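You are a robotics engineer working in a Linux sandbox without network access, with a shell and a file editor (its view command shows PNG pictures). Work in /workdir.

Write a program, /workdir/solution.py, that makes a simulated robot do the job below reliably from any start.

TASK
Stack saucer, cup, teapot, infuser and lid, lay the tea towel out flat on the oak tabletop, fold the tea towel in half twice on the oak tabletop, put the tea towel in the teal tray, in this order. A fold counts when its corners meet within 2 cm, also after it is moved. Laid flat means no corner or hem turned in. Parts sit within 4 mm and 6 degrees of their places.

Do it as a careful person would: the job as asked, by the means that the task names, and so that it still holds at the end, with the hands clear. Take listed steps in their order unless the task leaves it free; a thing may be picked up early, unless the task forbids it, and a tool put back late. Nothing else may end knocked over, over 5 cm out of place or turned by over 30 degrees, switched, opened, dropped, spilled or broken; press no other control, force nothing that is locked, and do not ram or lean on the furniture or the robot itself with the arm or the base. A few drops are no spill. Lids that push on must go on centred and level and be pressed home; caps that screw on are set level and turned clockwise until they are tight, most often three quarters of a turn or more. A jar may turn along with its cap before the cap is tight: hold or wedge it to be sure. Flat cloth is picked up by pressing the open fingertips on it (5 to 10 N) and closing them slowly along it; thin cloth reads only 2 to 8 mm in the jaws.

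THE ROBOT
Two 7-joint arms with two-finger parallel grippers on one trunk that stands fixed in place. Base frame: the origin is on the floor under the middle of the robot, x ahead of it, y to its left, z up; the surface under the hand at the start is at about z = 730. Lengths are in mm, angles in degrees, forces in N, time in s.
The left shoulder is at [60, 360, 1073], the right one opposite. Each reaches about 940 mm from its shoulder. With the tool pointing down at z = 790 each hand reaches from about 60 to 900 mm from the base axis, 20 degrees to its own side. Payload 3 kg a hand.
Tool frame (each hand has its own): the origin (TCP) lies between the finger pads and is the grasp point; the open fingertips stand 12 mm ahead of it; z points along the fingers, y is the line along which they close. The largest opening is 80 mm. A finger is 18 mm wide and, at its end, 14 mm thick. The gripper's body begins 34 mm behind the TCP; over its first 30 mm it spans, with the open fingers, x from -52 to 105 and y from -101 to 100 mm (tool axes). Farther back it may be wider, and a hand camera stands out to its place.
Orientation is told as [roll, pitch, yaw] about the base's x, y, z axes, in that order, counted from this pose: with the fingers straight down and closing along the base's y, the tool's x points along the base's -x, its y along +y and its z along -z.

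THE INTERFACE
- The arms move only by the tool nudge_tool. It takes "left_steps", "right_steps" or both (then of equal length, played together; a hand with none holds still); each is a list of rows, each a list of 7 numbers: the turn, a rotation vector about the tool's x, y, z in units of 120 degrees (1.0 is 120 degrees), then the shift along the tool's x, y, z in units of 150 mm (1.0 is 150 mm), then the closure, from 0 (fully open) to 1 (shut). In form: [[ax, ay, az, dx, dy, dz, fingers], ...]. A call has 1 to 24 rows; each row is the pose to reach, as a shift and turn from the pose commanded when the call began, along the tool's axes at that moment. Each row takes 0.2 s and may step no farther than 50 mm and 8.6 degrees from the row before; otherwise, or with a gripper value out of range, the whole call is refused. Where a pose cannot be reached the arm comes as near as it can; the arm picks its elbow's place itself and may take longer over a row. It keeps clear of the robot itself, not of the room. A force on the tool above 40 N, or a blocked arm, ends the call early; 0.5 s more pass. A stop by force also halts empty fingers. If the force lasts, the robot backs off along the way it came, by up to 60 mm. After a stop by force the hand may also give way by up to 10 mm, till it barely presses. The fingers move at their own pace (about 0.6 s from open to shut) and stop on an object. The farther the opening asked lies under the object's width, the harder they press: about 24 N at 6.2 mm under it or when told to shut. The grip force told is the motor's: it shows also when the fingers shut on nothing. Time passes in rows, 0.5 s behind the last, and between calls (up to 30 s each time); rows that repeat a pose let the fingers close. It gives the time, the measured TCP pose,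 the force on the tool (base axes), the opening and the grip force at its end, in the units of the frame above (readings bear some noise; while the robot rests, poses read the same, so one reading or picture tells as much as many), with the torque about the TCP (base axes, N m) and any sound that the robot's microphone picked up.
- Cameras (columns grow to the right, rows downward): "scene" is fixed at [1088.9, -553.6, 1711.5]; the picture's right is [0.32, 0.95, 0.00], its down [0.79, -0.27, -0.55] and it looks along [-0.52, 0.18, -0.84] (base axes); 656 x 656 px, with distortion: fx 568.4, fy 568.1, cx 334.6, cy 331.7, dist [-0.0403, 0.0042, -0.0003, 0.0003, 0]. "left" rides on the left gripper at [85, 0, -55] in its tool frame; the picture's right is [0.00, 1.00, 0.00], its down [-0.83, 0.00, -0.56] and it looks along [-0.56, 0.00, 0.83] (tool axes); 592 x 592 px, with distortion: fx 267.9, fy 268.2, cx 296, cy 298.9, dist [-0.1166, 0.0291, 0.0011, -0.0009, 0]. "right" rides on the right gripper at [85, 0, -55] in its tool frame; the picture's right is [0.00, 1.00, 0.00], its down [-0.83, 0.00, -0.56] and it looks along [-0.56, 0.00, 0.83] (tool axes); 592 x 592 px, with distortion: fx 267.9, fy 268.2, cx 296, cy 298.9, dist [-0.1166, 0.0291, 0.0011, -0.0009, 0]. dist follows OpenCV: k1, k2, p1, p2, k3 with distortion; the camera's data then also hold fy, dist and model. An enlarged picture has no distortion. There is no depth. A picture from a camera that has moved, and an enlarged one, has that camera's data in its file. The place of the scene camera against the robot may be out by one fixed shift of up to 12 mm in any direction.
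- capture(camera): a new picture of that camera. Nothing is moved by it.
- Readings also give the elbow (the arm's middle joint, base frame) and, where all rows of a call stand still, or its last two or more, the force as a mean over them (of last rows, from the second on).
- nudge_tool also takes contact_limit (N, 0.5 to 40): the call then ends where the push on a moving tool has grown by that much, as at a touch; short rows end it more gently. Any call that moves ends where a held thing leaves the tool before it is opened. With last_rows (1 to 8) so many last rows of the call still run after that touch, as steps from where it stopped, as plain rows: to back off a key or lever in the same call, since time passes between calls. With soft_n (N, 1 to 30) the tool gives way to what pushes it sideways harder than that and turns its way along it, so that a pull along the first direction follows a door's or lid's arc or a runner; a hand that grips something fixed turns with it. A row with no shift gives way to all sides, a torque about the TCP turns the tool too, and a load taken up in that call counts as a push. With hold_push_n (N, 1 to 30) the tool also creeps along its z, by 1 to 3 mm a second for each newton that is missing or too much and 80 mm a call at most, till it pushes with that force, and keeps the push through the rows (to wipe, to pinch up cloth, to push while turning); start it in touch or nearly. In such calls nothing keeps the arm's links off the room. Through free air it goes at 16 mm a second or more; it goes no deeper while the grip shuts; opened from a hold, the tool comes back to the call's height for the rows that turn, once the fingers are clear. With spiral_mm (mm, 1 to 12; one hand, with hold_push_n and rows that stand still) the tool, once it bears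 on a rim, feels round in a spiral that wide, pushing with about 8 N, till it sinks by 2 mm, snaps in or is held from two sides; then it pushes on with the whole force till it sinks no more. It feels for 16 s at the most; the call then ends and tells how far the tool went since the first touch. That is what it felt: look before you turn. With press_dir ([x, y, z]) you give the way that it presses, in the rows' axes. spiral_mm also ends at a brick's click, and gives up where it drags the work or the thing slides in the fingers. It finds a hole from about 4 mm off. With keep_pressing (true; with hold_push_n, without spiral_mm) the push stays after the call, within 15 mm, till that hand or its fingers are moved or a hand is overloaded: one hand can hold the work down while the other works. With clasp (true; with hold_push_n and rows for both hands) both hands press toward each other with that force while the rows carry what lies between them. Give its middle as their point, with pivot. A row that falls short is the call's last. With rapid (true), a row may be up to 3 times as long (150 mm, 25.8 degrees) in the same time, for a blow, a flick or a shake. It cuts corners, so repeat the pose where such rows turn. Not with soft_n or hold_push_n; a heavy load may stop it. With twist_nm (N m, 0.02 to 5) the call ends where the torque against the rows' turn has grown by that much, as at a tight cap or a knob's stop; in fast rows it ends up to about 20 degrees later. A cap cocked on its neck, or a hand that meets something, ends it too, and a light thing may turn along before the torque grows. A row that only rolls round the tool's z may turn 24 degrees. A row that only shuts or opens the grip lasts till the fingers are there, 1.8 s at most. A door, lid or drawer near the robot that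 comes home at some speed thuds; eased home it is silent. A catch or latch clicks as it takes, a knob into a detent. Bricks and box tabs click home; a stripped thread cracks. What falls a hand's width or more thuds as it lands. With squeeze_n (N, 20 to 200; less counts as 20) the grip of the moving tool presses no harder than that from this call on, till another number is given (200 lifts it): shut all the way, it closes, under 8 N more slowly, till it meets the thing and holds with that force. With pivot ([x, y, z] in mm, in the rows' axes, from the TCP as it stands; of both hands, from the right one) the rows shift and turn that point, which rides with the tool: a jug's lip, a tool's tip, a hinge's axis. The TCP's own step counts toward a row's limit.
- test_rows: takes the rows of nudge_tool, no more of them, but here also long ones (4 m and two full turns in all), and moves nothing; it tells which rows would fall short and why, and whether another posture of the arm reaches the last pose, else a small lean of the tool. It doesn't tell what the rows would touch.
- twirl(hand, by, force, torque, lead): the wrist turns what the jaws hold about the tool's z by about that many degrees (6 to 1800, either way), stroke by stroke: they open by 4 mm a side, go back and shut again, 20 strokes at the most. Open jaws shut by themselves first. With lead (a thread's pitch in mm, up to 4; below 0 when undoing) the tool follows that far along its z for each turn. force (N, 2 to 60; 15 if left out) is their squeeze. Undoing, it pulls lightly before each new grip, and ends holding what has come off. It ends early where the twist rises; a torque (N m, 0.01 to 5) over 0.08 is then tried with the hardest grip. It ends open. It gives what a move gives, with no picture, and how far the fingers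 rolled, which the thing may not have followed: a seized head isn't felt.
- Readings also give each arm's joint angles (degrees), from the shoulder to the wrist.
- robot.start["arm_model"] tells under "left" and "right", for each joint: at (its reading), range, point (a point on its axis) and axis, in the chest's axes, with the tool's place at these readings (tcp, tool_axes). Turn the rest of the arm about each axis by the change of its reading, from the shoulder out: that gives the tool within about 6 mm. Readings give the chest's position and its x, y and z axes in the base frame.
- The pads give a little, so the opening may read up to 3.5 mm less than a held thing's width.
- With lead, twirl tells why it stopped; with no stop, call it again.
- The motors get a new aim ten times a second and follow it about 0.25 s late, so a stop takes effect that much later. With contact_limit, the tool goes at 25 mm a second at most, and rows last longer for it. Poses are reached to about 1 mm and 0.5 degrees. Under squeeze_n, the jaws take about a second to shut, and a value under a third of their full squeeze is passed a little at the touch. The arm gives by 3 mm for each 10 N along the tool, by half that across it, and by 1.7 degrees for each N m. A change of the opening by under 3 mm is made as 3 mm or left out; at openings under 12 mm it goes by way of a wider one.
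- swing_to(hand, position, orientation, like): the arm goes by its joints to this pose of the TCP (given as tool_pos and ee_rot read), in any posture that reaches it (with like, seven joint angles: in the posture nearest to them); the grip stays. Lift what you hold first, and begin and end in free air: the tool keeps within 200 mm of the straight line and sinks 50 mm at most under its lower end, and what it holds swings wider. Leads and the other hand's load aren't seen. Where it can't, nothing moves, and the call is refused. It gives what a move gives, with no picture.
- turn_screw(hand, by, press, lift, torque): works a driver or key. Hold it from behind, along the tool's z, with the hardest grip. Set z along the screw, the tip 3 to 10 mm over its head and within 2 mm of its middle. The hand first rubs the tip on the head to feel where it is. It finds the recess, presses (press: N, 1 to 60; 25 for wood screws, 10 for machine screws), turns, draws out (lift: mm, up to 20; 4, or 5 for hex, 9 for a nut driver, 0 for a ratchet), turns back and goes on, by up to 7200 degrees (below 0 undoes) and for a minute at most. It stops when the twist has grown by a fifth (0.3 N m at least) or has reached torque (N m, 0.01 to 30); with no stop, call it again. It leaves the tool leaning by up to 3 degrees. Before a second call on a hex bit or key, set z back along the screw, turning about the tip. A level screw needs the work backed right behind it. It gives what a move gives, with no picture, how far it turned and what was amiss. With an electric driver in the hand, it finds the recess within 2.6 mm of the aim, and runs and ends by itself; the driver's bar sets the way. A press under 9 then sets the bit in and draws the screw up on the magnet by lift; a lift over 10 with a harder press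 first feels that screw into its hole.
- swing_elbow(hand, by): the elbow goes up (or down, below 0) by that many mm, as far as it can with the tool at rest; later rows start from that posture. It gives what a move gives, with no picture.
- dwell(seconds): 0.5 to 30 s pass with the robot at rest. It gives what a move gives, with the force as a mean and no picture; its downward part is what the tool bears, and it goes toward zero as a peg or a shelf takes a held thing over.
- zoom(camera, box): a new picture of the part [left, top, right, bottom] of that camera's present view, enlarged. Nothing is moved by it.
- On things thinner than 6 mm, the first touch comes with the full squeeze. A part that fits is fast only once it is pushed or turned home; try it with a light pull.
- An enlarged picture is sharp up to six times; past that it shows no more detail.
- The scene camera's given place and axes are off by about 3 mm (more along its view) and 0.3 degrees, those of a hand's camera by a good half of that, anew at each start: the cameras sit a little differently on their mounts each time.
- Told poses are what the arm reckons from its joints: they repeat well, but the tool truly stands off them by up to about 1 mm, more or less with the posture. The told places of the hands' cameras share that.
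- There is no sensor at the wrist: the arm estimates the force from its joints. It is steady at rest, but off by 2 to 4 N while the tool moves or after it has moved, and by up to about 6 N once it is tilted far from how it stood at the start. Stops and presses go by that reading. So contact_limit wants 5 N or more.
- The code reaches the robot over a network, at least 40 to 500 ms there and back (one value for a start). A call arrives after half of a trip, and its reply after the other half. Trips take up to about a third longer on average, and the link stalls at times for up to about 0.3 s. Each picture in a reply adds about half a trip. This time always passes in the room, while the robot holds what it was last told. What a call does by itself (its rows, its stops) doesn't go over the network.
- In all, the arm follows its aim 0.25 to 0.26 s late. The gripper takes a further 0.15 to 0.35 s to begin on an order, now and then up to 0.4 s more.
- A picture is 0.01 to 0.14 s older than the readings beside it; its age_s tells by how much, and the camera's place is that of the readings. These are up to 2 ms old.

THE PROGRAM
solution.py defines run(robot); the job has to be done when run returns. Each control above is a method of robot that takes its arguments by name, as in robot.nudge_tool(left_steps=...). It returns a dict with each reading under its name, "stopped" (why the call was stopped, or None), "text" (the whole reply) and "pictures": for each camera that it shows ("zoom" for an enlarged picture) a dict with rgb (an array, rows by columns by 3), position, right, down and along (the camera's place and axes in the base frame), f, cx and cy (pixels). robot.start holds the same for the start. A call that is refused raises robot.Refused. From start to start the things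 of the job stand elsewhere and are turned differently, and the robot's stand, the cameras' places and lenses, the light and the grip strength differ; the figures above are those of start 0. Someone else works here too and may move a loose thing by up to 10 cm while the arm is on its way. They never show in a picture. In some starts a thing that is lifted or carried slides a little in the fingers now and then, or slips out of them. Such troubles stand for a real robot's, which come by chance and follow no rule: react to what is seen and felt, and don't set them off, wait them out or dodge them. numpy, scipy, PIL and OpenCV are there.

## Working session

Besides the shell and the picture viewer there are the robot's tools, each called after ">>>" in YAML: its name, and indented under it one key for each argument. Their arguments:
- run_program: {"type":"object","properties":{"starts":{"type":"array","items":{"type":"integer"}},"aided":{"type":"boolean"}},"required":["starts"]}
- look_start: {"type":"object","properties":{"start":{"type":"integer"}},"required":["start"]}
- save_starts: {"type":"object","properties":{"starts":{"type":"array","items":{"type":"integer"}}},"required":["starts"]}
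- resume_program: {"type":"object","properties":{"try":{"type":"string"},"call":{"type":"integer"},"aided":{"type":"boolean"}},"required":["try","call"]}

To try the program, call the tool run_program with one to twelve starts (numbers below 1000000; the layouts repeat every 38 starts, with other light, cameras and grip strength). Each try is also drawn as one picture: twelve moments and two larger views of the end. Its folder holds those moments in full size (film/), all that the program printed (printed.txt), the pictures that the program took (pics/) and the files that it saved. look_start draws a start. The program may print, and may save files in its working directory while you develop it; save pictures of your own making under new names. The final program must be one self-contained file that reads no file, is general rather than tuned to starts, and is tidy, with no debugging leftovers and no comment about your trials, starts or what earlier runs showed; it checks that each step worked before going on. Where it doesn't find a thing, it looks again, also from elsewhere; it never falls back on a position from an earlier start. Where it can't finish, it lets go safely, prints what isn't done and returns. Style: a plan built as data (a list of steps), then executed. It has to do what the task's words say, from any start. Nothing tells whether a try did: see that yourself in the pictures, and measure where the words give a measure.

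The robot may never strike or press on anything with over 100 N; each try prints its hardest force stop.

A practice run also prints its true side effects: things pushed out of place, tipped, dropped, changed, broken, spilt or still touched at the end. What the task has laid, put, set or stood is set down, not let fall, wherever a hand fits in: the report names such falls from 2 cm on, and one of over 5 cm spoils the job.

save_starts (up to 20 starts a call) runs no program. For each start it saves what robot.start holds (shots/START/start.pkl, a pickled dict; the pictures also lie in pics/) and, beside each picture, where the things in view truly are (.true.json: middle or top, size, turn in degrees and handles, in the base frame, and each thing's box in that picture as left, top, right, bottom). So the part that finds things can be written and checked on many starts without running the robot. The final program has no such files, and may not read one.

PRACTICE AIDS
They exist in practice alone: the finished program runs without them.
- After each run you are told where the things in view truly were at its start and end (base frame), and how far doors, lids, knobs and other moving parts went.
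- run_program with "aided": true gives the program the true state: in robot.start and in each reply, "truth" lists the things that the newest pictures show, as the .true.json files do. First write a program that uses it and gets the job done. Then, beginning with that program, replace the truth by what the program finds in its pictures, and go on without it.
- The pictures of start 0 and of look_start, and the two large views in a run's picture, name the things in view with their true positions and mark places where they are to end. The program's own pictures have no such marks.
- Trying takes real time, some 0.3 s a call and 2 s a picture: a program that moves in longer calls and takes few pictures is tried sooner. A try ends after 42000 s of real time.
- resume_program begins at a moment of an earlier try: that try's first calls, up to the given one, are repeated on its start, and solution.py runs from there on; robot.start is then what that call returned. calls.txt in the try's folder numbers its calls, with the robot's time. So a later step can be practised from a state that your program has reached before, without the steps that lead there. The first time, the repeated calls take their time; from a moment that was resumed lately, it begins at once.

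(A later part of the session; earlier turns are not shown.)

```bash
cd /workdir/dev; cat fold.py; cat e45.py
```

```text
# ---------------------------------------------------------------- folding

INSET = 21.0
TILT = 35.0
SCOOP_IN = 6.0
INTO_TRAY = ((160.0, 120.0), (85.0, 125.0), (18.0, 100.0), (-43.0, 55.0), (-39.0, 28.0))
PACKET = TOWEL / 2
HEADINGS = np.arange(-180.0, 180.0, 15.0)


def fold_path(low, brush):
    """The crease's way down, as distances from its end and heights. The hems first brush the table, then trail."""
    return ((low + brush + 30.0, low + 30.0), (low + brush + 10.0, low + 7.0), (low + 10.0, low - 12.0),
            (0.45 * low, 0.6 * low), (0.0, 27.0), (-45.0, 35.0))


@dataclass
class Fold:
    """How a fold is made: the grip and how far in from each end, the way down, the size that it gives, and the pull."""
    grip: Grip
    insets: tuple
    path: tuple
    size: np.ndarray
    pull: float


FIRST_FOLD = Fold(ONE_LAYER, (INSET, INSET), fold_path(194.0, 55.0), TOWEL / (2, 1) + 4.0, 0.0)
SECOND_FOLD = Fold(TWO_LAYERS, (INSET + 6.0, INSET - 4.0), fold_path(120.0, 85.0), PACKET[::-1] + 4.0, 3.0)


def off_free_table(job, points, margin):
    """A cost for cloth that lies at these points, near a tray or the table's edge."""
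    room = np.minimum(clear_of_trays(job, points), -job.table.outside(TABLE_HALF, points))
    return lacking(room, margin, 3.0) + lacking(job.tray.outside(TRAY_HALF, points), 2.0 * margin, 5.0)


def piece_cost(job, middles, angles, size):
    """The same for whole rectangles of this size, with their first side along the headings."""
    return np.max([off_free_table(job, middles + bearing(angles) * u * size[0] + bearing(angles + 90.0) * v * size[1], 16.0)
                   for u, v in product((-0.5, 0.0, 0.5), repeat=2)], 0)


def creasing_cost(job, middles, angles, length):
    """How badly the hands, back to back, could pinch the ends of lines of this length."""
    costs = []
    for line in (angles, angles + 180.0):
        half, places = bearing(line) * (length / 2 - INSET), at_height(middles, TABLE_Z + 22.0)
        stage = {"left": (places - half, line), "right": (places + half, line + 180.0)}
        costs.append(stage_cost(job, stage, 300.0) + sum(chatter_cost(hand, p - half * side / 3) for side, (hand, (p, _)) in zip((1, -1), stage.items())))
    return np.minimum(*costs)


def move_folded(job, frame, goal):
    """Slides the folded towel by its middle from one frame to another, and looks at it there."""
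    turned = wrap(goal.angle - frame.angle)
    slide(job, [(0.0, frame.centre, frame.angle + yaw) for yaw in (0.0, 90.0)], goal.centre - frame.centre, turned)
    job.towel, job.crease = goal.centre, job.crease + turned
    job.outline = see_towel(job, closely=True); miss(job, 'slid')


def check_fold(job, wanted):
    """Checks that the towel's outline is the rectangle that a fold of this size gives."""
    frame, size = job.outline.box(job.crease)
    corners, deepest = job.outline.dents(frame, size)
    note('fold', job.table.local(job.towel), job.table.local(frame.centre), frame.angle - job.table.angle, size, corners, deepest, job.outline.area / wanted.prod(), np.ptp(job.outline.edges_across(frame, 30.0 - size[0] / 2, 15.0)), 'towel'); miss(job, 'fold'); study(job)
    if np.any(np.abs(size - wanted) > (10.0, 15.0)) or max(corners.max(), deepest) > 12.5:
        raise Failed("the towel's edges do not meet")


def line_options(job, ends, gap):
    """Costs and poses for pinching both ends of a line, at best square to it and with the hands back to back."""
    angle, options = heading(ends[1] - ends[0]), []
    ways = [[(0.3 * skew ** 2, end, angle + skew) for skew in (0.0, -9.0, 9.0, -18.0, 18.0)] for end in ends]
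    for order in (ways, ways[::-1]):
        for cost, poses in press_pairs(job, dict(zip(HANDS, order)), gap):
            facing = sum(np.dot(axes[:, 0], np.mean(ends, 0) - p) > 0.0 for p, axes in poses.values())
            options.append((cost + 15.0 * facing, poses))
    return options


def bring_within_reach(job, frame, size):
    """Slides the towel to where both hands can pinch its middle line, the frame's u, if they can't do so well here."""
    middles, angles = job.table.grid(220.0, 140.0, 20.0)[:, :, None], frame.angle + np.arange(-90.0, 91.0, 15.0)
    moving = 60.0 + piece_cost(job, middles, angles, size) + norm(middles - frame.centre) / 10.0 + np.abs(angles - frame.angle) / 5.0
    order = np.argsort(moving + creasing_cost(job, middles, angles, size[0]), axis=None)[RANKS[:11]]
    places = [(0.0, frame)] + [(moving[i, j, k], Frame(middles[i, j, 0], angles[k])) for i, j, k in zip(*np.unravel_index(order, moving.shape))]
    options = []
    for cost, there in places:
        pinches = line_options(job, there.at(np.array([-1.0, 1.0]) * (size[0] / 2 - INSET), 0.0), 60.0)
        options += [(cost + min(more for more, _ in pinches), there, pinches)] if pinches else []
    for cost, there, pinches in sorted(options, key=lambda option: option[0]):
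        with suppress(Stuck):
            reachable(job, sorted(pinches, key=lambda option: option[0])[:2], 60.0)
            break
    else:
        raise Failed("no place was found to fold the towel again")
    note('within', cost, job.table.local(there.centre), there.angle - job.table.angle)
    if there is not frame:
        move_folded(job, frame, there)


def plan_fold(job, hang, path, outlook, tilt):
    """Chooses how the hands, as they stand, lay down a towel that hangs so far; outlook gives the costs of what follows."""
    aim = job.rig.aim
    line = aim["right"][0] - aim["left"][0]
    span = norm(line)
    grid = np.meshgrid(np.arange(-260.0, 201.0, 20.0), np.arange(-160.0, 141.0, 20.0), HEADINGS, (1.0, -1.0))
    u, v, angle, side = (x.ravel() for x in grid)
    grips = [yaw_of(aim[hand][1]) - heading(line) for hand in HANDS]
    lays = Lays(*job.table.at(u, v).T[:2], job.table.angle + angle, side, *grips)
    turned = np.abs(wrap(lays.angle - heading(line)))
    costs = turned / 6.0 + norm(lays.at(0.0, path[0][0]) - at_height(aim["left"][0] + line / 2, TABLE_Z)) / 25.0
    costs += piece_cost(job, lays.at(0.0, (path[1][0] - 10.0) / 2), lays.angle, (span + 2 * INSET, path[1][0] + 10.0))
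    best = np.flatnonzero((costs < 100.0) & (turned < 125.0))
    lays = lays[best]
    stages = lays.stages(span, path)
    costs = costs[best] + sum(stage_cost(job, stages[i], upright, tilt * lays.side)
                              for i, upright in ((0, 50.0), (2, 400.0), (3, 100.0), (4, 150.0), (5, 10.0))) / 2
    for hand in HANDS:
        roll = wrist_roll(hand, *stages[0][hand]) - wrist_roll(hand, aim[hand][0], yaw_of(aim[hand][1]))
        costs += IMPOSSIBLE * (np.abs(roll) > 170.0)
    costs += outlook(lays.at(0.0, hang / 2 - 16.0), lays.onward())
    lift = raised(job, HANDS, path[0][1] + 5.0)
    return lays[choose(job, "lay the fold down", costs,
                       lambda index: legs_through(job, [lift] + lays[index].stages(span, path), tilt * lays[index].side))], tilt


def lay_fold(job, lay, tilt, way):
    """Lifts the pinched line and pulls it taut, till both halves hang together, and lays them down.

    The half that comes to lie below takes the longer way round the bend at the table. Tools that are tilted toward
    the trailing cloth add a bend the other way, which evens that out.
    """
    line = job.rig.aim["right"][0] - job.rig.aim["left"][0]
    lift = {hand: (p + unit(line) * side * way.pull / 2, yaw)
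            for side, (hand, (p, yaw)) in zip((-1, 1), raised(job, HANDS, way.path[0][1] + 5.0).items())}
    *stages, tipping = lay.stages(norm(line) + way.pull, way.path)
    convey(job, [lift] + stages, 28.0, tilt * lay.side); miss(job, 'down', lay.onward())
    note('tilt', tilt, [np.degrees(np.arcsin(-axes[:, 2] @ bearing(lay.onward()))) for _, axes in poses_of(stages[2], tilt * lay.side).values()])
    release(job, HANDS, 24.0, [tipping])


def fold(job, angle, way, outlook):
    """Folds the towel on the middle line that runs about along a heading, and checks the outline that this gives.

    A pleat that has not taken every layer is smoothed out and made again with a harder push.
    """
    grip = way.grip
    for push in grip.push + np.array([0.0, 3.0, 6.0]):
        frame, size = job.outline.box(angle)
        places = (size[0] / 2 - np.array(way.insets)) * (-1.0, 1.0)
        ends = [frame.at(u, job.outline.edges_across(frame, u * 0.8).mean()) for u in places]
        note('ends', [job.table.local(e) for e in ends], 'towel')
        poses = reachable(job, line_options(job, ends, grip.gap), grip.gap)
        job.go(above(poses, grip.gap))
        try:
            lay, tilt = plan_fold(job, way.size[0], way.path, outlook, TILT)
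        except Stuck:
            lay, tilt = plan_fold(job, way.size[0], way.path, outlook, TILT / 3)
        if pinch(job, poses, replace(grip, push=push)):
            break
        miss(job, 'thin')
        release(job, HANDS, grip.narrow)
        press(job, poses, grip.narrow, push, grip.gap + 6.0)
        release(job, HANDS, grip.gap + 6.0)
        job.outline = see_towel(job, closely=True); miss(job, 'smoothed')
    else:
        raise Failed("the towel's middle line was not gripped")
    miss(job, 'pinched', heading(poses["right"][0] - poses["left"][0]) - 90.0 * lay.side)
    job.crease = float(lay.onward())
    lay_fold(job, lay, tilt, way)
    job.towel = lay.at(0.0, way.size[0] / 2 - 16.0)
    job.outline = see_towel(job, closely=True)
    check_fold(job, way.size)


def fold_across(job):
    """Folds the flat towel so that its short edges meet, at best with its far end on top, since that may curl up."""
    def outlook(middles, creases):
        return np.minimum(creasing_cost(job, middles, creases, PACKET[0]), 80.0) + 10.0 * bearing(creases) @ job.table.u + 10.0

    fold(job, job.table.angle + 90.0, FIRST_FOLD, outlook)


def tray_frame(job):
    """The teal tray's frame, with v pointing to the free part of the table."""
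    return Frame(job.tray.centre, job.table.angle + wrap(job.tray.angle - job.table.angle, 180.0))


def boarding_cost(job, middles, creases):
    """How far packets lie from the place beside the tray, with the crease toward it, from which they go in."""
    tray = tray_frame(job)
    return np.minimum(np.abs(wrap(creases - tray.angle + 90.0)) / 2.0, 25.0) + norm(middles - tray.at(0.0, 220.0)) / 15.0


def fold_again(job):
    """Folds the towel at right angles to its first crease."""
    bring_within_reach(job, *job.outline.box(job.crease))
    fold(job, job.crease, SECOND_FOLD, partial(boarding_cost, job))


def board_tray(job, tray):
    """Takes the packet by its last crease and draws it over the rim into the tray. Tells whether it was gripped."""
    frame, size = job.outline.box(job.crease)
    if abs(wrap(frame.angle - tray.angle + 90.0)) > 20.0 or abs(tray.local(frame.centre)[0]) > 50.0:
        move_folded(job, frame, Frame(tray.at(0.0, 225.0), tray.angle - 90.0))
        frame, size = job.outline.box(job.crease)
    grip = frame.at(size[0] / 2 - SCOOP_IN, 0.0)
    options = [option for hand in HANDS for option in press_poses(job, hand, [(0.0, grip, frame.angle + 90.0)], SCOOP.gap)]

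    def stages_of(poses):
        (hand, (p, axes)), = poses.items()
        yaw = yaw_of(axes) + tray.angle - 90.0 - frame.angle
        return [{hand: (p + UP * 25.0, yaw_of(axes))}] + [{hand: (tray.at(0.0, v, h), yaw)} for v, h in INTO_TRAY]

    poses = reachable(job, [(cost + sum(stage_cost(job, x) for x in stages_of(poses)[1:4]), poses) for cost, poses in options], SCOOP.gap)
    gripped = pinch(job, poses, SCOOP)
    miss(job, 'scoop')
    if gripped:
        convey(job, stages_of(poses)[:3], step=20.0); miss(job, 'rim'); convey(job, stages_of(poses)[3:], step=20.0); miss(job, 'in')
        job.towel = tray.centre
    release(job, list(poses), 26.0)
    return gripped


def put_away(job):
    """Puts the packet in the tray and checks that it lies there as it was folded."""
    see_tray(job)
    tray = tray_frame(job)
    for _ in range(4):
        if board_tray(job, tray):
            break
        job.outline = see_towel(job, closely=True)
        check_fold(job, SECOND_FOLD.size)
    else:
        raise Failed("the packet was not gripped")
    job.outline = see_towel(job, closely=True)
    frame, size = job.outline.box(tray.angle - 90.0)
    note('tray', tray.local(job.outline.rim).min(0)[:2], tray.local(job.outline.rim).max(0)[:2], size, *job.outline.dents(frame, size), 'towel'); miss(job, 'tray'); study(job)
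    if tray.outside(TRAY_HALF, job.outline.rim).max() > 3.0:
        raise Failed("the towel does not lie inside the tray")
    job.crease = tray.angle - 90.0
    check_fold(job, SECOND_FOLD.size)

RUN = int(re.search(r'(\d+)_start', os.getcwd()).group(1))
def run(robot):
    try:
        job = Job(robot); JOB.append(job); setup(job); rig = job.rig
        rig.gap = dict(left=54.0, right=54.0)
        poses = {h: (rig.aim[h][0] - UP * 60.0, rig.aim[h][1]) for h in HANDS}
        C0 = np.array(truth(rig, 'tea towel')['own_corners'], float); C = C0.mean(0)
        hem, cre = sorted(HANDS, key=lambda h: norm(poses[h][0] - C))
        job.crease = heading(poses[cre][0] - poses[hem][0]); line0 = heading(poses['right'][0] - poses['left'][0])
        def snap(what):
            rig.capture(hem); C = np.array(truth(rig, 'tea towel')['own_corners'], float); L = Frame(rig.pose(hem)[0], job.crease).local(C)
            log('   > RES', what, NCALL[0], str(L.round().astype(int).tolist()).replace(' ', ''), [(rig.width(h), rig.reading[h + '_finger_force']) for h in (hem, cre)], rig.pose(hem)[0][2])
        h, grip = [(70.0, TWO_LAYERS), (90.0, TWO_LAYERS), (70.0, replace(TWO_LAYERS, narrow=14.0)), (70.0, replace(TWO_LAYERS, rise=7.0))][(RUN - 78) % 4]
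        note('VARIANT', h, grip)
        pinch(job, {cre: poses[cre]}, TWO_LAYERS)
        p = rig.aim[cre][0]; toward = -bearing(job.crease)
        rig.play([{cre: (p + UP * h + toward * (180.0 - np.sqrt(180.0 ** 2 - h ** 2)),)}], step=20.0, persist=2)
        pinch(job, {hem: poses[hem]}, grip); snap('shut')
        q = rig.aim[hem][0]
        for up in (25.0, 60.0, 150.0):
            rig.play([{cre: (p + UP * up,), hem: (q + UP * up,)}, {hem: ()}], step=20.0, persist=2); snap('up %d' % up)
        pull = 3.0; path = fold_path(120.0, 85.0)
        for tilt in (60.0, 35.0, 60.0):
            try: lay, tilt = plan_fold(job, SECOND_FOLD.size[0], path, partial(boarding_cost, job), tilt)
            except Stuck: note('NOWAY', tilt); continue
            line = rig.aim["right"][0] - rig.aim["left"][0]
            lift = {hand: (p + unit(line) * side * pull / 2, yaw) for side, (hand, (p, yaw)) in zip((-1, 1), raised(job, HANDS, 155.0).items())}
            *stages, tipping = lay.stages(norm(line) + pull, path); pull = 0.0
            def report(what):
                C = np.array(truth(rig, 'tea towel')['own_corners'], float); L = Frame(C.mean(0), lay.onward()).local(C)
                bot = (C0 - C0.mean(0)) @ bearing(line0 - 90.0 * lay.side) > 0; outer = (np.arange(4) < 2) == (C0[:2, 2].sum() > C0[2:, 2].sum())
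                idx = [np.flatnonzero((bot == b) & (outer == o))[0] for b, o in ((1, 1), (1, 0), (0, 0), (0, 1))]
                log('   > LAY', what, tilt, int(lay.side), 'u', (L[idx, 0] - L[idx[2], 0]).round(), 'v', (L[idx, 1] - L[idx[2], 1]).round(), 'z', (L[idx, 2] - L[idx[2], 2]).round(), 'sp', int(norm(C[:, None] - C).max()), [rig.width(h) for h in HANDS])
            convey(job, [lift] + stages, 28.0, tilt * lay.side)
            rig.capture('scene'); report('down')
    except Exception:
        import traceback; log(traceback.format_exc())
```

```bash
cd /workdir/dev; cat core.py
```

```text
import re
import time
from contextlib import suppress
from dataclasses import dataclass, replace
from functools import partial
from itertools import combinations, product

import cv2
import numpy as np
from scipy import ndimage, optimize
from scipy.spatial.transform import Rotation

HANDS = ("left", "right")
TABLE_Z = 730.0
UP = np.array([0.0, 0.0, 1.0])
TOOL_DOWN = np.diag([-1.0, 1.0, -1.0])
SHOULDER = {"left": np.array([60.0, 360.0, 1073.0]), "right": np.array([60.0, -360.0, 1073.0])}
CAMERA_AT = np.array([85.0, 0.0, -55.0])
CAMERA_AXES = np.array([[0.0, 1.0, 0.0], [-0.8281, 0.0, -0.5606], [-0.5606, 0.0, 0.8281]])
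TIP = 12.0
OPEN = 80.0
HAND_BODY = np.array([(x, y, z) for x in (-35, 35) for y in (-101, -50, 0, 50, 101) for z in (-34, -100)]
                     + [(x, y, z) for x in (-52, 70, 105) for y in (-22, 22) for z in (-34, -85)]
                     + [(55 * np.cos(a), 55 * np.sin(a), z) for a in np.arange(8) * np.pi / 4 for z in (-140, -210)])
BALLS = np.array([50.0, 50.0, 42.0, 55.0, 62.0, 65.0, 60.0, 60.0, 65.0, 70.0, 105.0])
WRIST, ELBOW = 5, 8
LEANS = np.array(sorted(np.arange(-36.0, 66.0, 4.0), key=abs))
EASY_POSTURE = [-30.0, -42.0, -20.0, 148.0, -14.0, 70.0, 12.0]
IMPOSSIBLE = 1e4


# ---------------------------------------------------------------- geometry

def norm(v):
    return np.linalg.norm(v, axis=-1)


def unit(v):
    v = np.asarray(v, float)
    return v / np.maximum(norm(v), 1e-9)[..., None]


def wrap(angle, period=360.0):
    return (angle + period / 2) % period - period / 2


def heading(v):
    return np.degrees(np.arctan2(v[..., 1], v[..., 0]))


def bearing(angle):
    angle = np.radians(angle)
    return np.stack([np.cos(angle), np.sin(angle), 0.0 * angle], -1)


def lacking(value, wanted, scale=10.0):
    """A cost that grows as a value falls short of what is wanted."""
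    return (np.maximum(wanted - value, 0.0) / scale) ** 2


def ramp(x, low, high):
    return np.clip((x - low) / (high - low), 0.0, 1.0)


def at_height(p, z):
    return np.asarray(p, float) * [1.0, 1.0, 0.0] + UP * z


def turn(axis, angle):
    x, y, z = unit(axis)
    cross = np.array([[0.0, -z, y], [z, 0.0, -x], [-y, x, 0.0]])
    return np.eye(3) + np.sin(np.radians(angle)) * cross + (1 - np.cos(np.radians(angle))) * cross @ cross


def tipped(axis):
    """The shortest turn that takes the vertical to this axis."""
    return turn((-axis[1], axis[0], 0.0), np.degrees(np.arccos(np.clip(axis[2], -1, 1))))


def angle_between(a, b):
    return float(np.degrees(Rotation.from_matrix(a.T @ b).magnitude()))


def tool_axes(yaw, lean=0.0, toward=None):
    """Fingers down at this yaw, then leant so that they point toward the given heading."""
    toward = yaw if toward is None else toward
    return turn(bearing(toward - 90), lean) @ turn(UP, yaw) @ TOOL_DOWN


def yaw_of(axes):
    """The yaw that tool_axes was given for these axes."""
    return heading(tipped(-axes[:, 2]).T @ axes[:, 1]) - 90.0


def other(hand):
    return "left" if hand == "right" else "right"


def azimuth(hand, p):
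    return heading(p - SHOULDER[hand])


def wrist_roll(hand, p, yaw):
    """How far the last joint stands from the middle of its range at this yaw (it ends at 164)."""
    return wrap(yaw - azimuth(hand, p) - (45.0 if hand == "right" else -45.0))


def wrist_centre(hand, p, pointing):
    """Where the arm's wrist is when the fingers point this way at p."""
    forearm = unit(bearing(azimuth(hand, p - 207.0 * pointing)) - 0.3 * UP)
    return p - 207.0 * pointing - 88.0 * unit(forearm - pointing * np.sum(forearm * pointing, -1, keepdims=True))


def spare_reach(hand, p, pointing=-UP):
    """How far the arm is from being fully stretched or fully bent."""
    distance = norm(wrist_centre(hand, p, pointing) - SHOULDER[hand])
    return np.minimum(distance - 228.0, 712.0 - distance)


def strain(hand, p, axes):
    """A cost that grows as a pose nears the limits of the arm and is huge beyond them."""
    spare = (spare_reach(hand, p, axes[:, 2]) / 40.0, (160.0 - abs(wrist_roll(hand, p, yaw_of(axes)))) / 30.0)
    return sum(30.0 * lacking(x, 1.0, 1.0) + (x < 0) * IMPOSSIBLE for x in spare)


def pointing_for_reach(hand, p, aside=0.0):
    """The way the tool points at p with the least lean along the arm, and whether it reaches at all."""
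    p, leans = p[..., None, :], np.radians(LEANS)[:, None]
    pointings = unit(bearing(azimuth(hand, p)) * np.sin(leans) - UP * np.cos(leans) + (aside * np.ones(3))[..., None, :])
    spare = np.minimum(spare_reach(hand, p, pointings), 10.0)
    return np.take_along_axis(pointings, np.argmax(spare, -1)[..., None, None], -2)[..., 0, :], spare.max(-1) > 5.0


def leant_for_reach(hand, p, yaw, aside=0.0):
    return tipped(-pointing_for_reach(hand, p, aside)[0]) @ tool_axes(yaw)


def tool_sides(pointing, yaw):
    """The ways from a tool's axis to its camera and along which it closes."""
    across = unit(np.cross(bearing(yaw), pointing))
    return np.cross(across, pointing), across


def arm_balls(hand, p, pointing, yaw):
    """The middles of balls, with the radii BALLS, that cover the arm from the gripper to the shoulder.

    The wrist's housing stands out to the arm's left.
    """
    shoulder, wrist = SHOULDER[hand], wrist_centre(hand, p, pointing)
    outward, distance = unit(wrist - shoulder), np.clip(norm(wrist - shoulder), 100.0, 718.0)[..., None]
    along = (326.0 ** 2 - 393.0 ** 2 + distance ** 2) / (2 * distance)
    elbow = shoulder + outward * along + unit(UP - outward * outward[..., 2:]) * np.sqrt(326.0 ** 2 - along ** 2)
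    body, (camera, across) = p - 66.0 * pointing, tool_sides(pointing, yaw)
    forearm = np.linspace(wrist + 25.0 * unit(np.cross(UP, outward)), elbow, 4)
    return np.stack(np.broadcast_arrays(body - 62.0 * across, body + 62.0 * across, body + 70.0 * camera, p - 130.0 * pointing,
                                        p - 207.0 * pointing, *forearm, (elbow + shoulder) / 2, shoulder), -2)


def wrist_bend(hand, balls):
    """How far the tool is bent down from the forearm's axis. Bent up, the wrist may flip over on its way back."""
    outward = bearing(azimuth(hand, balls[..., 3, :]))
    forearm, tool = (np.degrees(np.arctan2(np.sum(v * outward, -1), -v[..., 2]))
                     for v in (balls[..., WRIST, :] - balls[..., ELBOW, :], balls[..., 3, :] - balls[..., 4, :]))
    return forearm - tool - 12.0


def chatter_cost(hand, p, pointing=-UP):
    """With its wrist close to the shoulder, an arm is folded up and chatters as it presses."""
    distance = norm((p - 207.0 * pointing - SHOULDER[hand])[..., :2])
    return 60.0 * ramp(485.0 - distance, 0.0, 40.0) + lacking(distance, 450.0, 6.0) + (distance < 375.0) * IMPOSSIBLE


def posed_balls(hand, p, axes):
    return arm_balls(hand, p, axes[:, 2], yaw_of(axes))


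def arm_gap(first, second):
    """How far the balls of two arms stay apart; a single point stands for a shoulder."""
    radii = BALLS[:, None] + BALLS[-second.shape[-2]:]
    return (norm(first[..., :, None, :] - second[..., None, :, :]) - radii).min((-1, -2))


def crowding(first, second):
    """A cost that grows as the two arms near each other."""
    gap = arm_gap(first, second)
    return lacking(gap, 100.0, 12.0) + lacking(gap, 40.0, 3.0) + (gap < 5.0) * IMPOSSIBLE


def column_cost(balls):
    """A cost that grows as a hand nears the columns that the arms stand on."""
    hand = balls[..., :5, :]
    room = np.min([norm((hand - top)[..., :2]) - BALLS[:5] for top in SHOULDER.values()], 0)
    return lacking(np.maximum(room, hand[..., 2] - 1050.0).min(-1), 125.0, 3.0)


def hand_points(p, axes, gap):
    """Points on the outside of the fingers, the gripper, its camera and the wrist."""
    fingers = [(x, side * (gap / 2 + y), z) for x in (-9, 9) for side in (-1, 1)
               for y, z in ((0, TIP), (14, TIP), (22, -15))]
    return p + np.vstack([fingers, HAND_BODY]) @ axes.T


# ---------------------------------------------------------------- cameras

class View:
    """A picture with its camera model. A hand's camera is given the opening of its fingers.

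    tones holds redness, yellowness and brightness, all logarithmic so that shade changes only the last.
    """

    def __init__(self, picture, gap=None):
        self.rgb = np.asarray(picture["rgb"])
        self.origin = np.asarray(picture["position"], float)
        self.axes = np.array([picture["right"], picture["down"], picture["along"]], float)
        self.focal = np.array([picture["f"], picture.get("fy") or picture["f"]], float)
        self.centre = np.array([picture["cx"], picture["cy"]], float)
        dist = picture.get("dist")
        self.dist = np.zeros(5) if dist is None else np.asarray(dist, float)
        self.gap = gap
        r, g, b = np.moveaxis(np.log(cv2.GaussianBlur(self.rgb.astype(np.float32), (0, 0), 0.7) + 4.0), -1, 0)
        self.tones = np.stack([r - g, g - b, (r + g + b) / 3], -1)

    def distort(self, xy):
        k1, k2, p1, p2, k3 = self.dist
        x, y = xy[..., 0], xy[..., 1]
        r2 = np.minimum(x * x + y * y, 6.0)
        k = 1 + r2 * (k1 + r2 * (k2 + r2 * k3))
        return np.stack([x * k + 2 * p1 * x * y + p2 * (r2 + 2 * x * x),
                         y * k + p1 * (r2 + 2 * y * y) + 2 * p2 * x * y], -1)

    def slopes(self, points):
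        local = (np.asarray(points, float) - self.origin) @ self.axes.T
        return local[..., :2] / np.maximum(local[..., 2:], 1e-3)

    def project(self, points):
        return self.distort(self.slopes(points)) * self.focal + self.centre

    def sample(self, image, points):
        """The image's values at these points, and which of them lie in the picture clear of the hand."""
        xy = self.slopes(points)
        pixels = self.distort(xy) * self.focal + self.centre
        seen = np.all((pixels >= 1) & (pixels <= np.array(self.rgb.shape[1::-1]) - 2), -1)
        if self.gap is not None:
            across, down = np.abs(xy[..., 0]), xy[..., 1]
            beside = across * (100.0 - 45.0 * np.clip(down - 0.3, 0, 1)) - self.gap / 2
            seen &= (down < 0.2) | ((down < 0.72) & ((beside < -3.0) | (beside > 22.0 + 45.0 * (down - 0.2))))
        flat = np.clip(pixels, -9, 9999).reshape(-1, 2).astype(np.float32)
        padded = np.resize(flat, (len(flat) // 1024 + 1, 1024, 2))
        values = cv2.remap(image, padded, None, cv2.INTER_LINEAR, borderMode=cv2.BORDER_REPLICATE)
        return values.reshape(-1, *image.shape[2:])[:len(flat)].reshape(seen.shape + image.shape[2:]), seen


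# ---------------------------------------------------------------- motion

class Rig:
    """The robot, driven by absolute poses in the base frame."""

    def __init__(self, robot):
        self.robot = robot
        self.reading = robot.start
        self.aim = {hand: self.pose(hand) for hand in HANDS}
        self.gap = {hand: self.width(hand) if self.width(hand) > 10 else 0.0 for hand in HANDS}
        self.cast = {}

    def call(self, control, **arguments):
        reply = getattr(self.robot, control)(**arguments)
        if "left_tool_pos" in reply:
            self.reading = reply
        return reply

    def pose(self, hand):
        rotation = Rotation.from_euler("xyz", self.reading[hand + "_ee_rot"], degrees=True)
        return np.array(self.reading[hand + "_tool_pos"], float), rotation.as_matrix() @ TOOL_DOWN

    def width(self, hand):
        return float(self.reading[hand + "_width"])

    def force(self, hand):
        return np.array(self.reading.get(hand + "_mean force", self.reading[hand + "_wrist_force"]), float)

    def view(self, camera, picture):
        view = View(picture, self.width(camera) if camera in HANDS else None)
        view.tones -= self.cast.get(camera, 0.0)
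        return view

    def capture(self, camera):
        return self.view(camera, self.call("capture", camera=camera)["pictures"][camera])

    def zoom(self, hand, point, radius):
        """An enlarged picture of the hand's camera that shows so many mm round a point."""
        p, axes = self.pose(hand)
        lens = View(self.robot.start["pictures"][hand])
        local = CAMERA_AXES @ (axes.T @ (point - p) - CAMERA_AT)
        half = float(np.clip(lens.focal[0] * radius * norm(local) / local[2] ** 2, 50, 290))
        middle = np.clip(lens.distort(local[:2] / local[2]) * lens.focal + lens.centre, half, lens.rgb.shape[0] - half)
        box = [int(x) for x in (*(middle - half), *(middle + half))]
        return self.view(hand, self.call("zoom", camera=hand, box=box)["pictures"]["zoom"])

    def samples(self, legs, step, swing):
        """Cuts legs ({hand: (position, axes, gap)}, None = as before) into rows that the arms may take."""
        hands = [hand for hand in HANDS if any(hand in leg for leg in legs)]
        now = {hand: (*self.aim[hand], self.gap[hand]) for hand in hands}
        rows = []
        for leg in legs:
            goal = {}
            for hand in hands:
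                wanted = tuple(leg.get(hand, ())) + (None,) * 3
                goal[hand] = tuple(old if new is None else new for old, new in zip(now[hand], wanted))
            count = leg.get("rows", 1)
            for hand in hands:
                count = max(count, norm(goal[hand][0] - now[hand][0]) / step,
                            angle_between(now[hand][1], goal[hand][1]) / swing)
            count = int(np.ceil(count - 0.01))
            for share in np.arange(1, count + 1) / max(count, 1):
                row = {}
                for hand in hands:
                    (p, axes, gap), (q, goal_axes, goal_gap) = now[hand], goal[hand]
                    spin = Rotation.from_matrix(axes.T @ goal_axes).as_rotvec()
                    row[hand] = (p + (q - p) * share, axes @ Rotation.from_rotvec(spin * share).as_matrix(),
                                 gap + (goal_gap - gap) * share)
                rows.append(row)
            now = goal
        return rows

    def steps(self, hand, rows):
        """A hand's rows as the robot takes them, with turns that go on past half a round."""
        (origin, base), spin, steps = self.aim[hand], np.zeros(3), []
        for p, axes, gap in (row[hand] for row in rows):
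            short = Rotation.from_matrix(base.T @ axes).as_rotvec(degrees=True)
            spin = min(short, short - 360.0 * unit(short), key=lambda option: norm(option - spin))
            closure = np.clip(round(1 - gap / OPEN, 6), 0, 1)
            steps.append([float(v) for v in (*spin / 120.0, *base.T @ (p - origin) / 150.0, closure)])
        return steps

    def near(self, row, slack):
        """Whether the hands stand within so many mm of a row's poses, and a third as many degrees."""
        return all(norm(self.pose(hand)[0] - p) < slack and angle_between(self.pose(hand)[1], axes) < slack / 3.0
                   for hand, (p, axes, _) in row.items())

    def play(self, legs, step=48.0, swing=8.4, persist=0, slack=15.0, **options):
        """Runs the legs and tells whether the hands got to their end.

        A call ends early where soft cloth shifts in the fingers as if it were lost, or where a row falls a little
        short; persist goes on so many times.
        """
        rows = self.samples(legs, step, swing)
        while rows:
            part, rows = rows[:21], rows[21:]
            reply = self.call("nudge_tool", **{hand + "_steps": self.steps(hand, part) for hand in part[0]}, **options)
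            lost = re.search(r"row (\d+).*left the tool", reply["stopped"] or "")
            short = re.search(r"as far as the arm can: row (\d+)", reply["text"])
            exact = self.near(part[-1], 15.0) and not (reply["stopped"] or short or "hold_push_n" in options)
            for hand, (p, axes, gap) in part[-1].items():
                self.aim[hand], self.gap[hand] = (p, axes) if exact else self.pose(hand), gap
            if reply["stopped"] or not self.near(part[-1], slack):
                done = min(int((lost or short or (0, 1))[1]), len(part))
                if not (persist and (lost or short and not reply["stopped"] and self.near(part[done - 1], 30.0))):
                    return False
                rows, persist = self.samples(part[done - bool(lost):] + rows, step, swing), persist - 1
        return True

    def shortfall(self, legs):
        """How badly the arms would miss these legs: the mm by which one row falls short, thrice unless it is the last."""
        gaps = [arm_gap(*(posed_balls(hand, *row.get(hand, self.aim[hand])[:2]) for hand in HANDS))
                for row in [{}] + self.samples(legs, 60.0, 30.0)]
        if min(gaps) < min(-5.0, gaps[0] - 3.0):
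            return np.inf
        rows = self.samples(legs, 1500.0, 200.0)[:24]
        reply = self.call("test_rows", **{hand + "_steps": self.steps(hand, rows) for hand in rows[0]})
        misses = [re.match(r"row (\d+) .*?short by ([\d.]+)", str(reply[key])) for key in reply if "would fall short" in key]
        return sum((float(miss[2]) + 1.0) * (1 if int(miss[1]) == len(rows) else 3) if miss else np.inf for miss in misses)

    def can(self, legs):
        return self.shortfall(legs) == 0

    def swing(self, hand, p, axes, posture):
        """Goes by the joints to a pose in free air, in the posture nearest to the given one, if there is a way."""
        orientation = Rotation.from_matrix(axes @ TOOL_DOWN).as_euler("xyz", degrees=True)
        try:
            self.call("swing_to", hand=hand, position=p.tolist(), orientation=orientation.tolist(), like=posture)
        except self.robot.Refused:
            return
        self.aim[hand] = self.pose(hand)

    def twisted(self, hand):
        """Whether the upper arm has turned about itself, or would as it passes the vertical, and so wound up the shoulder."""
        _, forward, roll = self.reading[hand + "_joint angles"][:3]
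        return abs(roll) > 60.0 or (forward < 0.0 and abs(roll - EASY_POSTURE[2]) > 20.0)

    def unflip(self, hand):
        """Turns a wrist back that has flipped over, rising as it does so."""
        joints, (p, axes) = list(self.reading[hand + "_joint angles"]), self.aim[hand]
        if abs(joints[4]) > 110.0 and joints[5] < 0.0:
            joints[4:6], p = (0.0, 60.0), at_height(p, max(p[2], TABLE_Z + 330.0))
            self.swing(hand, p, leant_for_reach(hand, p, yaw_of(axes)), joints)

    def raise_elbows(self, *hands):
        """Brings elbows that have drifted sideways back up, where the plans expect them."""
        for hand in hands:
            if norm(self.reading[hand + "_elbow"] - posed_balls(hand, *self.aim[hand])[ELBOW]) > 45.0:
                self.call("swing_elbow", hand=hand, by=120.0)

    def settle(self, *hands):
        """Lets the hands come to rest and counts further steps from where they truly are."""
        self.play([{hand: () for hand in hands}])
        for hand in hands:
            self.aim[hand] = self.pose(hand)

    def route(self, hand, start, goal, gap=None, parts=4):
        """Poses from start to goal that keep off the shoulder and turn the wrist the way its joint allows."""
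        ends = [(norm(p[:2] - SHOULDER[hand][:2]), azimuth(hand, p), p[2], wrist_roll(hand, p, yaw_of(axes)),
                 *axes[:, 2]) for p, axes in (start, goal)]
        poses = []
        for radius, angle, z, roll, *pointing in np.linspace(*np.array(ends), parts + 1)[1:-1]:
            p = at_height(SHOULDER[hand] + bearing(angle) * radius, z)
            yaw = roll - wrist_roll(hand, p, 0.0)
            axes = tipped(-unit(pointing)) @ tool_axes(yaw)
            poses.append((p, axes if spare_reach(hand, p, axes[:, 2]) > 4.0 else leant_for_reach(hand, p, yaw), gap))
        return poses + [(*goal, gap)]

    def move(self, hand, *poses, **options):
        return self.play([{hand: pose} for pose in poses], **options)
```

```bash
cd /workdir; grep -nE "pinch|gathered|RES|LAY|VARIANT" runs/078_start620/log.txt | cut -c1-260 | head -40; cat dev/main.py; cat dev/hooks.py
```

```text
1:   > VARIANT 70.00 Grip(push=9.0, gap=54.0, narrow=20.0, rise=3.5, shut=(5.3, 2.3), least=3.3, most=inf)
5:   > gathered TRUE[[-162,-168,6],[-173,105,1],[-168,109,1],[-158,-165,1]] 0.48
10:   > pinch 5.30 ((5.20 10.60)) TRUE[[-162,-168,5],[-172,105,1],[-168,110,1],[-158,-165,1]] 0.48
15:   > gathered TRUE[[-158,-148,5],[-161,85,1],[-158,90,1],[-153,-145,1]] 0.38
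20:   > pinch 5.30 ((6.00 2.80)) TRUE[[-156,-149,6],[-160,88,1],[-157,92,1],[-153,-147,1]] 0.39
22:   > pinch 2.30 ((4.80 13.90)) TRUE[[-156,-149,6],[-160,88,1],[-157,92,1],[-153,-147,1]] 0.39
24:   > RES shut 17 [[-8,-119,6],[-1,118,1],[2,122,1],[-5,-117,1]] [(4.8, 13.9), (6.2, 0.1)] 750.9
27:   > RES up 25 19 [[-14,-116,6],[-10,113,1],[-7,117,1],[-11,-114,1]] [(4.8, 12.7), (0.0, 8.0)] 775.7
30:   > RES up 60 21 [[-31,-93,2],[-28,86,1],[-25,92,1],[-27,-91,1]] [(4.8, 13.6), (6.0, 0.0)] 810.3
33:   > RES up 150 23 [[-23,-40,44],[-19,-13,42],[-20,-17,32],[-22,-25,35]] [(4.8, 13.5), (6.0, 0.0)] 900.5
44:   > LAY down 60.0 1 u [20.  0.  0. 11.] v [-1.  1.  0.  7.] z [-2. -2.  0.  5.] sp 20 [6.0, 4.5]
52:   > LAY down 35.0 -1 u [8. 3. 0. 8.] v [11.  0.  0.  1.] z [-1. -1.  0.  2.] sp 14 [6.0, 4.2]
68:   > LAY down 60.0 1 u [-9.  5.  0.  2.] v [-27.  -3.   0.  -7.] z [-1. -1.  0.  9.] sp 28 [6.0, 4.2]


# ---------------------------------------------------------------- the plan

@dataclass
class Step:
    """What is to be done, by which action, how often it may be tried, and how many steps to go back if it fails."""
    what: str
    action: object
    tries: int
    back: int = 0


PLAN = [
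    Step("find the table and the things on it", survey, 2),
    Step("stand the cup on the saucer", partial(stack, part=CUP, base=SAUCER), 4),
    Step("stand the teapot on the cup", partial(stack, part=TEAPOT, base=CUP), 4),
    Step("put the infuser in the teapot", partial(stack, part=INFUSER, base=TEAPOT), 4),
    Step("put the lid on the infuser", partial(stack, part=LID, base=INFUSER), 4),
    Step("find where the teal tray leaves room", see_tray, 1),
    Step("lay the tea towel out flat", lay_flat, 16),
    Step("fold the tea towel in half", fold_across, 5, back=1),
    Step("fold the tea towel in half again", fold_again, 4, back=2),
    Step("put the tea towel in the teal tray", put_away, 3, back=3),
]


def leave(job):
    """Sets down whatever the hands still hold and takes them clear."""
    for action in (set_down_cloth, lambda job: job.park("left"), lambda job: job.park("right")):
        try:
            action(job)
        except (Failed, job.rig.robot.Refused) as failure:
            print("While leaving:", failure)


def run(robot):
    job, index, tries = Job(robot), 0, [0] * len(PLAN)
    begin(job)
    while index < len(PLAN) and tries[index] < PLAN[index].tries and go_on(job, PLAN[index]):
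        step = PLAN[index]
        tries[index] += 1
        try:
            step.action(job)
            index = again(job, index + 1, tries)
        except Exception as failure:
            note('FAILED', step.what, failure, job.rig.reading['time_s']); crash(failure)
            job.failures.append(failure)
            if isinstance(failure, Lost):
                break
            index -= step.back
    leave(job)
    for step in PLAN[index:]:
        print("Not done:", step.what)

WALL = time.time()
CAP = [55, 75]
CYCLE = [0]
LOOP = True
def begin(job): JOB.append(job); vary()
def go_on(job, step):
    note('STEP', step.what, job.rig.reading['time_s'], int(time.time() - WALL))
    return time.time() - WALL < CAP[step.action is not lay_flat] * 60
def study(job): pass
def crash(failure):
    if not isinstance(failure, Failed):
        import traceback; log(traceback.format_exc())
def vary():
    global SCOOP, SCOOP_IN
    b = (START + CYCLE[0]) % 2
    SCOOP, SCOOP_IN = (replace(SCOOP, gap=44.0, narrow=18.0), 10.0) if b else (replace(SCOOP, gap=40.0, narrow=16.0), 6.0)
    note('VARIANT', 'AB'[b])
def again(job, index, tries):
    if index == len(PLAN) and LOOP and START >= 0:
        note('DONE', job.rig.reading['time_s']); CYCLE[0] += 1; vary(); tries[:] = [0] * len(PLAN)
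        return 6
    return index
```

```bash
cd /workdir; sed -n 1,36p runs/078_start620/log.txt | cut -c1-330; cat dev/dbg.py | head -80
```

```text
   > VARIANT 70.00 Grip(push=9.0, gap=54.0, narrow=20.0, rise=3.5, shut=(5.3, 2.3), least=3.3, most=inf)
#1 nudge_tool L[1] [697.2, 98.8, 803.8] [0.2, -0.2, -132.3] F[0.45, -1.84, -1.22] w54.0/0 t=492.3 real=1 
#2 nudge_tool L[4] [697.9, 98.7, 749.3] [0.3, -0.1, -132.3] F[0.2, -0.9, -0.9] w54.0/0 t=493.7 real=1 
#3 nudge_tool L[14] [699.0, 98.0, 745.2] [0.4, -0.1, -132.2] F[-0.8, -0.47, 8.35] w18.5/2 q[20,52,3,90,-4,38,-108] t=498.9 real=14 
   > gathered TRUE[[-162,-168,6],[-173,105,1],[-168,109,1],[-158,-165,1]] 0.48
#4 nudge_tool L[1] [699.0, 98.0, 745.2] [0.4, -0.1, -132.2] F[0.71, -0.12, 8.26] w18.5/2 t=499.7 real=2 
#5 nudge_tool L[2] [697.3, 98.7, 746.3] [0.3, -0.2, -132.2] F[0.5, -1.9, -2.2] w18.2/0 t=501.3 real=4 
#6 nudge_tool L[1] [697.3, 98.7, 746.3] [0.3, -0.2, -132.2] F[0.47, -1.86, -2.19] w19.2/0 t=502.1 real=3 
#7 nudge_tool L[5] [698.8, 97.7, 749.4] [0.3, -0.2, -132.2] F[0.1, -1.74, -1.7] w5.2/11 t=504.7 real=7 
   > pinch 5.30 ((5.20 10.60)) TRUE[[-162,-168,5],[-172,105,1],[-168,110,1],[-158,-165,1]] 0.48
#8 nudge_tool L[4] [689.4, 87.4, 819.3] [0.3, -0.2, -132.2] F[1.4, -0.9, -3.0] w5.2/10 t=506.1 real=4 
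#9 nudge_tool R[1] [591.9, -16.6, 805.7] [0.1, -10.1, 47.1] F[-0.92, -1.2, 1.72] w53.8/0 t=506.9 real=2 
#10 nudge_tool R[4] [592.1, -16.7, 750.1] [0.1, -10.1, 47.1] F[-0.4, -1.8, 0.8] w53.8/0 t=509.0 real=5 
#11 nudge_tool R[14] [592.8, -15.3, 746.6] [-0.2, -9.9, 47.4] F[-0.68, -2.28, 8.25] w18.8/2 q[25,43,7,112,-7,16,-11] t=513.8 real=14 
   > gathered TRUE[[-158,-148,5],[-161,85,1],[-158,90,1],[-153,-145,1]] 0.38
#12 nudge_tool R[1] [592.8, -15.3, 746.7] [-0.2, -9.9, 47.4] F[-0.71, -1.68, 8.08] w18.8/2 t=514.6 real=2 
#13 nudge_tool R[2] [591.7, -16.3, 748.8] [-0.1, -9.7, 47.4] F[-0.4, -1.5, 0.5] w18.2/0 t=515.7 real=3 
#14 nudge_tool R[1] [591.9, -16.3, 748.9] [-0.1, -9.7, 47.4] F[-0.29, -1.54, 0.29] w18.2/0 t=516.5 real=2 
#15 nudge_tool R[5] [592.7, -15.8, 750.9] [0.3, -9.8, 47.3] F[-0.35, -1.57, 0.42] w6.0/3 t=519.2 real=9 
   > pinch 5.30 ((6.00 2.80)) TRUE[[-156,-149,6],[-160,88,1],[-157,92,1],[-153,-147,1]] 0.39
#16 nudge_tool R[3] [592.7, -15.8, 750.9] [0.3, -9.8, 47.3] F[-0.44, -1.37, 0.82] w4.8/14 t=520.8 real=7 
   > pinch 2.30 ((4.80 13.90)) TRUE[[-156,-149,6],[-160,88,1],[-157,92,1],[-153,-147,1]] 0.39
#17 capture right real=1 
   > RES shut 17 [[-8,-119,6],[-1,118,1],[2,122,1],[-5,-117,1]] [(4.8, 13.9), (6.2, 0.1)] 750.9
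#18 nudge_tool L[4] [699.0, 97.9, 773.8] [0.1, -0.3, -132.2] F[0.1, -1.0, -1.5] w0.0/8 R[4] [592.8, -15.9, 775.7] [0.3, -9.7, 47.3] F[-0.5, -0.6, -0.4] w4.8/13 t=523.3 real=7 
#19 capture right real=1 
   > RES up 25 19 [[-14,-116,6],[-10,113,1],[-7,117,1],[-11,-114,1]] [(4.8, 12.7), (0.0, 8.0)] 775.7
#20 nudge_tool L[3] [699.3, 97.7, 808.6] [0.1, -0.3, -132.2] F[1.5, -1.3, -0.7] w6.0/0 R[3] [592.7, -15.6, 810.3] [0.3, -9.7, 47.3] F[-0.4, -0.7, 0.3] w4.8/14 t=525.2 real=5 
#21 capture right real=1 
   > RES up 60 21 [[-31,-93,2],[-28,86,1],[-25,92,1],[-27,-91,1]] [(4.8, 13.6), (6.0, 0.0)] 810.3
#22 nudge_tool L[6] [699.3, 97.8, 898.8] [0.1, -0.3, -132.2] F[1.5, -1.6, -1.3] w6.0/0 R[6] [592.9, -16.8, 900.5] [0.1, -10.0, 47.3] F[-1.7, -0.6, 0.2] w4.8/14 t=527.2 real=5 
#23 capture right real=1 
   > RES up 150 23 [[-23,-40,44],[-19,-13,42],[-20,-17,32],[-22,-25,35]] [(4.8, 13.5), (6.0, 0.0)] 900.5
   > choose lay the fold down 142.36 2.92 inf 
   > choose lay the fold down 340.56 -2.06 inf 
   > choose lay the fold down 353.68 5.14 inf 


# ---- development only
import os, pickle, re, sys
START = int(re.search(r'start(\d+)', os.getcwd()).group(1)) if re.search(r'start(\d+)', os.getcwd()) else -1
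LOG = open('log.txt', 'a', buffering=1) if START >= 0 else sys.stdout
TRUTH = {}
JOB = []
NCALL = [0]
def log(*a): print(*a, file=LOG)
def r1(v): return np.round(np.asarray(v, float), 1).tolist()
STD = ('time_s', 'left_', 'right_', 'chest', 'left joints', 'right joints')
_call = Rig.call
def _logged(self, control, **kw):
    t = time.time()
    if not TRUTH:
        for th in self.robot.start.get('truth') or []: TRUTH[th['name']] = th
    rep = _call(self, control, **kw); NCALL[0] += 1
    for th in rep.get('truth') or []: TRUTH[th['name']] = th
    s = '#%d %s' % (NCALL[0], control)
    if control in ('nudge_tool', 'swing_to', 'dwell'):
        for h in HANDS:
            if h+'_steps' in kw or kw.get('hand') == h:
                s += ' %s[%d] %s %s F%s w%.1f/%.0f' % (h[0].upper(), len(kw.get(h+'_steps', [])), rep[h+'_tool_pos'], rep[h+'_ee_rot'], rep.get(h+'_mean force', rep[h+'_wrist_force']), rep[h+'_width'], rep[h+'_finger_force'])
                if len(kw.get(h+'_steps', [])) > 6 or control == 'swing_to': s += ' q' + str(np.round(rep[h+'_joint angles']).astype(int).tolist()).replace(' ', '')
        s += ' t=%s' % rep['time_s']
    else: s += ' %s' % kw.get('camera', '')
    if control == 'test_rows' and not any('would fall' in k for k in rep): return rep
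    if control in ('capture', 'zoom'):
        pic = list(rep['pictures'].values())[0]
        os.makedirs('shots', exist_ok=True)
        cv2.imwrite('shots/%03d.png' % NCALL[0], np.asarray(pic['rgb'])[..., ::-1])
        pickle.dump(dict(pic={k: v for k, v in pic.items() if k != 'rgb'}, truth=dict(TRUTH), camera=kw['camera'], control=control,
                         cast=self.cast.get(kw['camera']), reading={k: v for k, v in self.reading.items() if k not in ('pictures', 'text', 'truth', 'arm_model')}), open('shots/%03d.pkl' % NCALL[0], 'wb'))
    extra = [l for l in rep.get('text', '').split('\n') if l and not l.startswith(STD)] if control not in ('capture', 'zoom') else []
    log(s, 'real=%.0f' % (time.time()-t), ('STOP ' + str(rep['stopped'])) if rep.get('stopped') else '', *[e for e in extra if e != rep.get('stopped')])
    return rep
Rig.call = _logged
def truth(rig, name):
    if not TRUTH:
        for th in rig.robot.start.get('truth') or []: TRUTH[th['name']] = th
    return TRUTH[name]
def corners(rig, say=True):
    t = truth(rig, 'tea towel'); C = np.array(t['own_corners'])
    if say: log('   towel', C.astype(int).tolist(), t['lies_open'], t['top_z'], 'sides', [int(norm(C[i]-C[(i+1) % 4])) for i in range(4)])
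    return C

NAMES = dict(saucer='blue-rimmed saucer', cup='wide teacup', teapot='little teapot', infuser='tea infuser', lid='teapot lid')
def fmt(a):
    if isinstance(a, Part):
        t = TRUTH.get(NAMES[a.name])
        if not t: return a.name
        c = np.array(t['centre'], float)-(14*bearing(t['yaw']) if a is CUP else 0)
        return '%s[true %s y%d t%d]' % (a.name, r1(c), t['yaw'], t['tilt'])
    if isinstance(a, Placing): return 'foot%s tilt%s h%.0f' % (r1(a.foot), r1(np.degrees(a.axis[:2])), a.handle)
    if isinstance(a, Frame): return 'frame%s %.1f' % (r1(a.centre[:2]), a.angle)
    if isinstance(a, View): return ''
    if isinstance(a, Outline): return 'outline(%.0f%% sure %.2f)' % (a.area/TOWEL.prod()*100, a.sure.mean())
    if isinstance(a, str) and a == 'towel':
        t = TRUTH.get('tea towel')
        if not t or not JOB or not JOB[0].table: return a
        return 'TRUE%s %s' % (str([np.round(JOB[0].table.local(c)).astype(int).tolist() for c in t['own_corners']]).replace(' ', ''), t['lies_open'])
    if isinstance(a, str) and a == 'low' and 'tea towel' in TRUTH:
        C = np.array(TRUTH['tea towel']['own_corners']); i = np.argsort(C[:, 2]); return 'LOW%d%s next+%d' % (i[0], str(C[i[0]].astype(int).tolist()).replace(' ', ''), C[i[1], 2] - C[i[0], 2])
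    if isinstance(a, str) and a == 'held' and 'tea towel' in TRUTH:
        C = np.array(TRUTH['tea towel']['own_corners']); rig = JOB[0].rig
        return ' '.join('%s:c%d@%d' % (h[0], np.argmin(norm(C - rig.pose(h)[0])), norm(C - rig.pose(h)[0]).min()) for h in HANDS) + ' sides' + str([int(norm(C[i] - C[(i + 1) % 4])) for i in range(4)]).replace(' ', '')
    if isinstance(a, (float, np.floating)): return '%.2f' % a
    if isinstance(a, np.ndarray): return str(r1(a))
    if isinstance(a, (tuple, list)): return '(' + ' '.join(fmt(x) for x in a) + ')'
    return str(a)
def note(*a): log('   >', *[fmt(x) for x in a])
```

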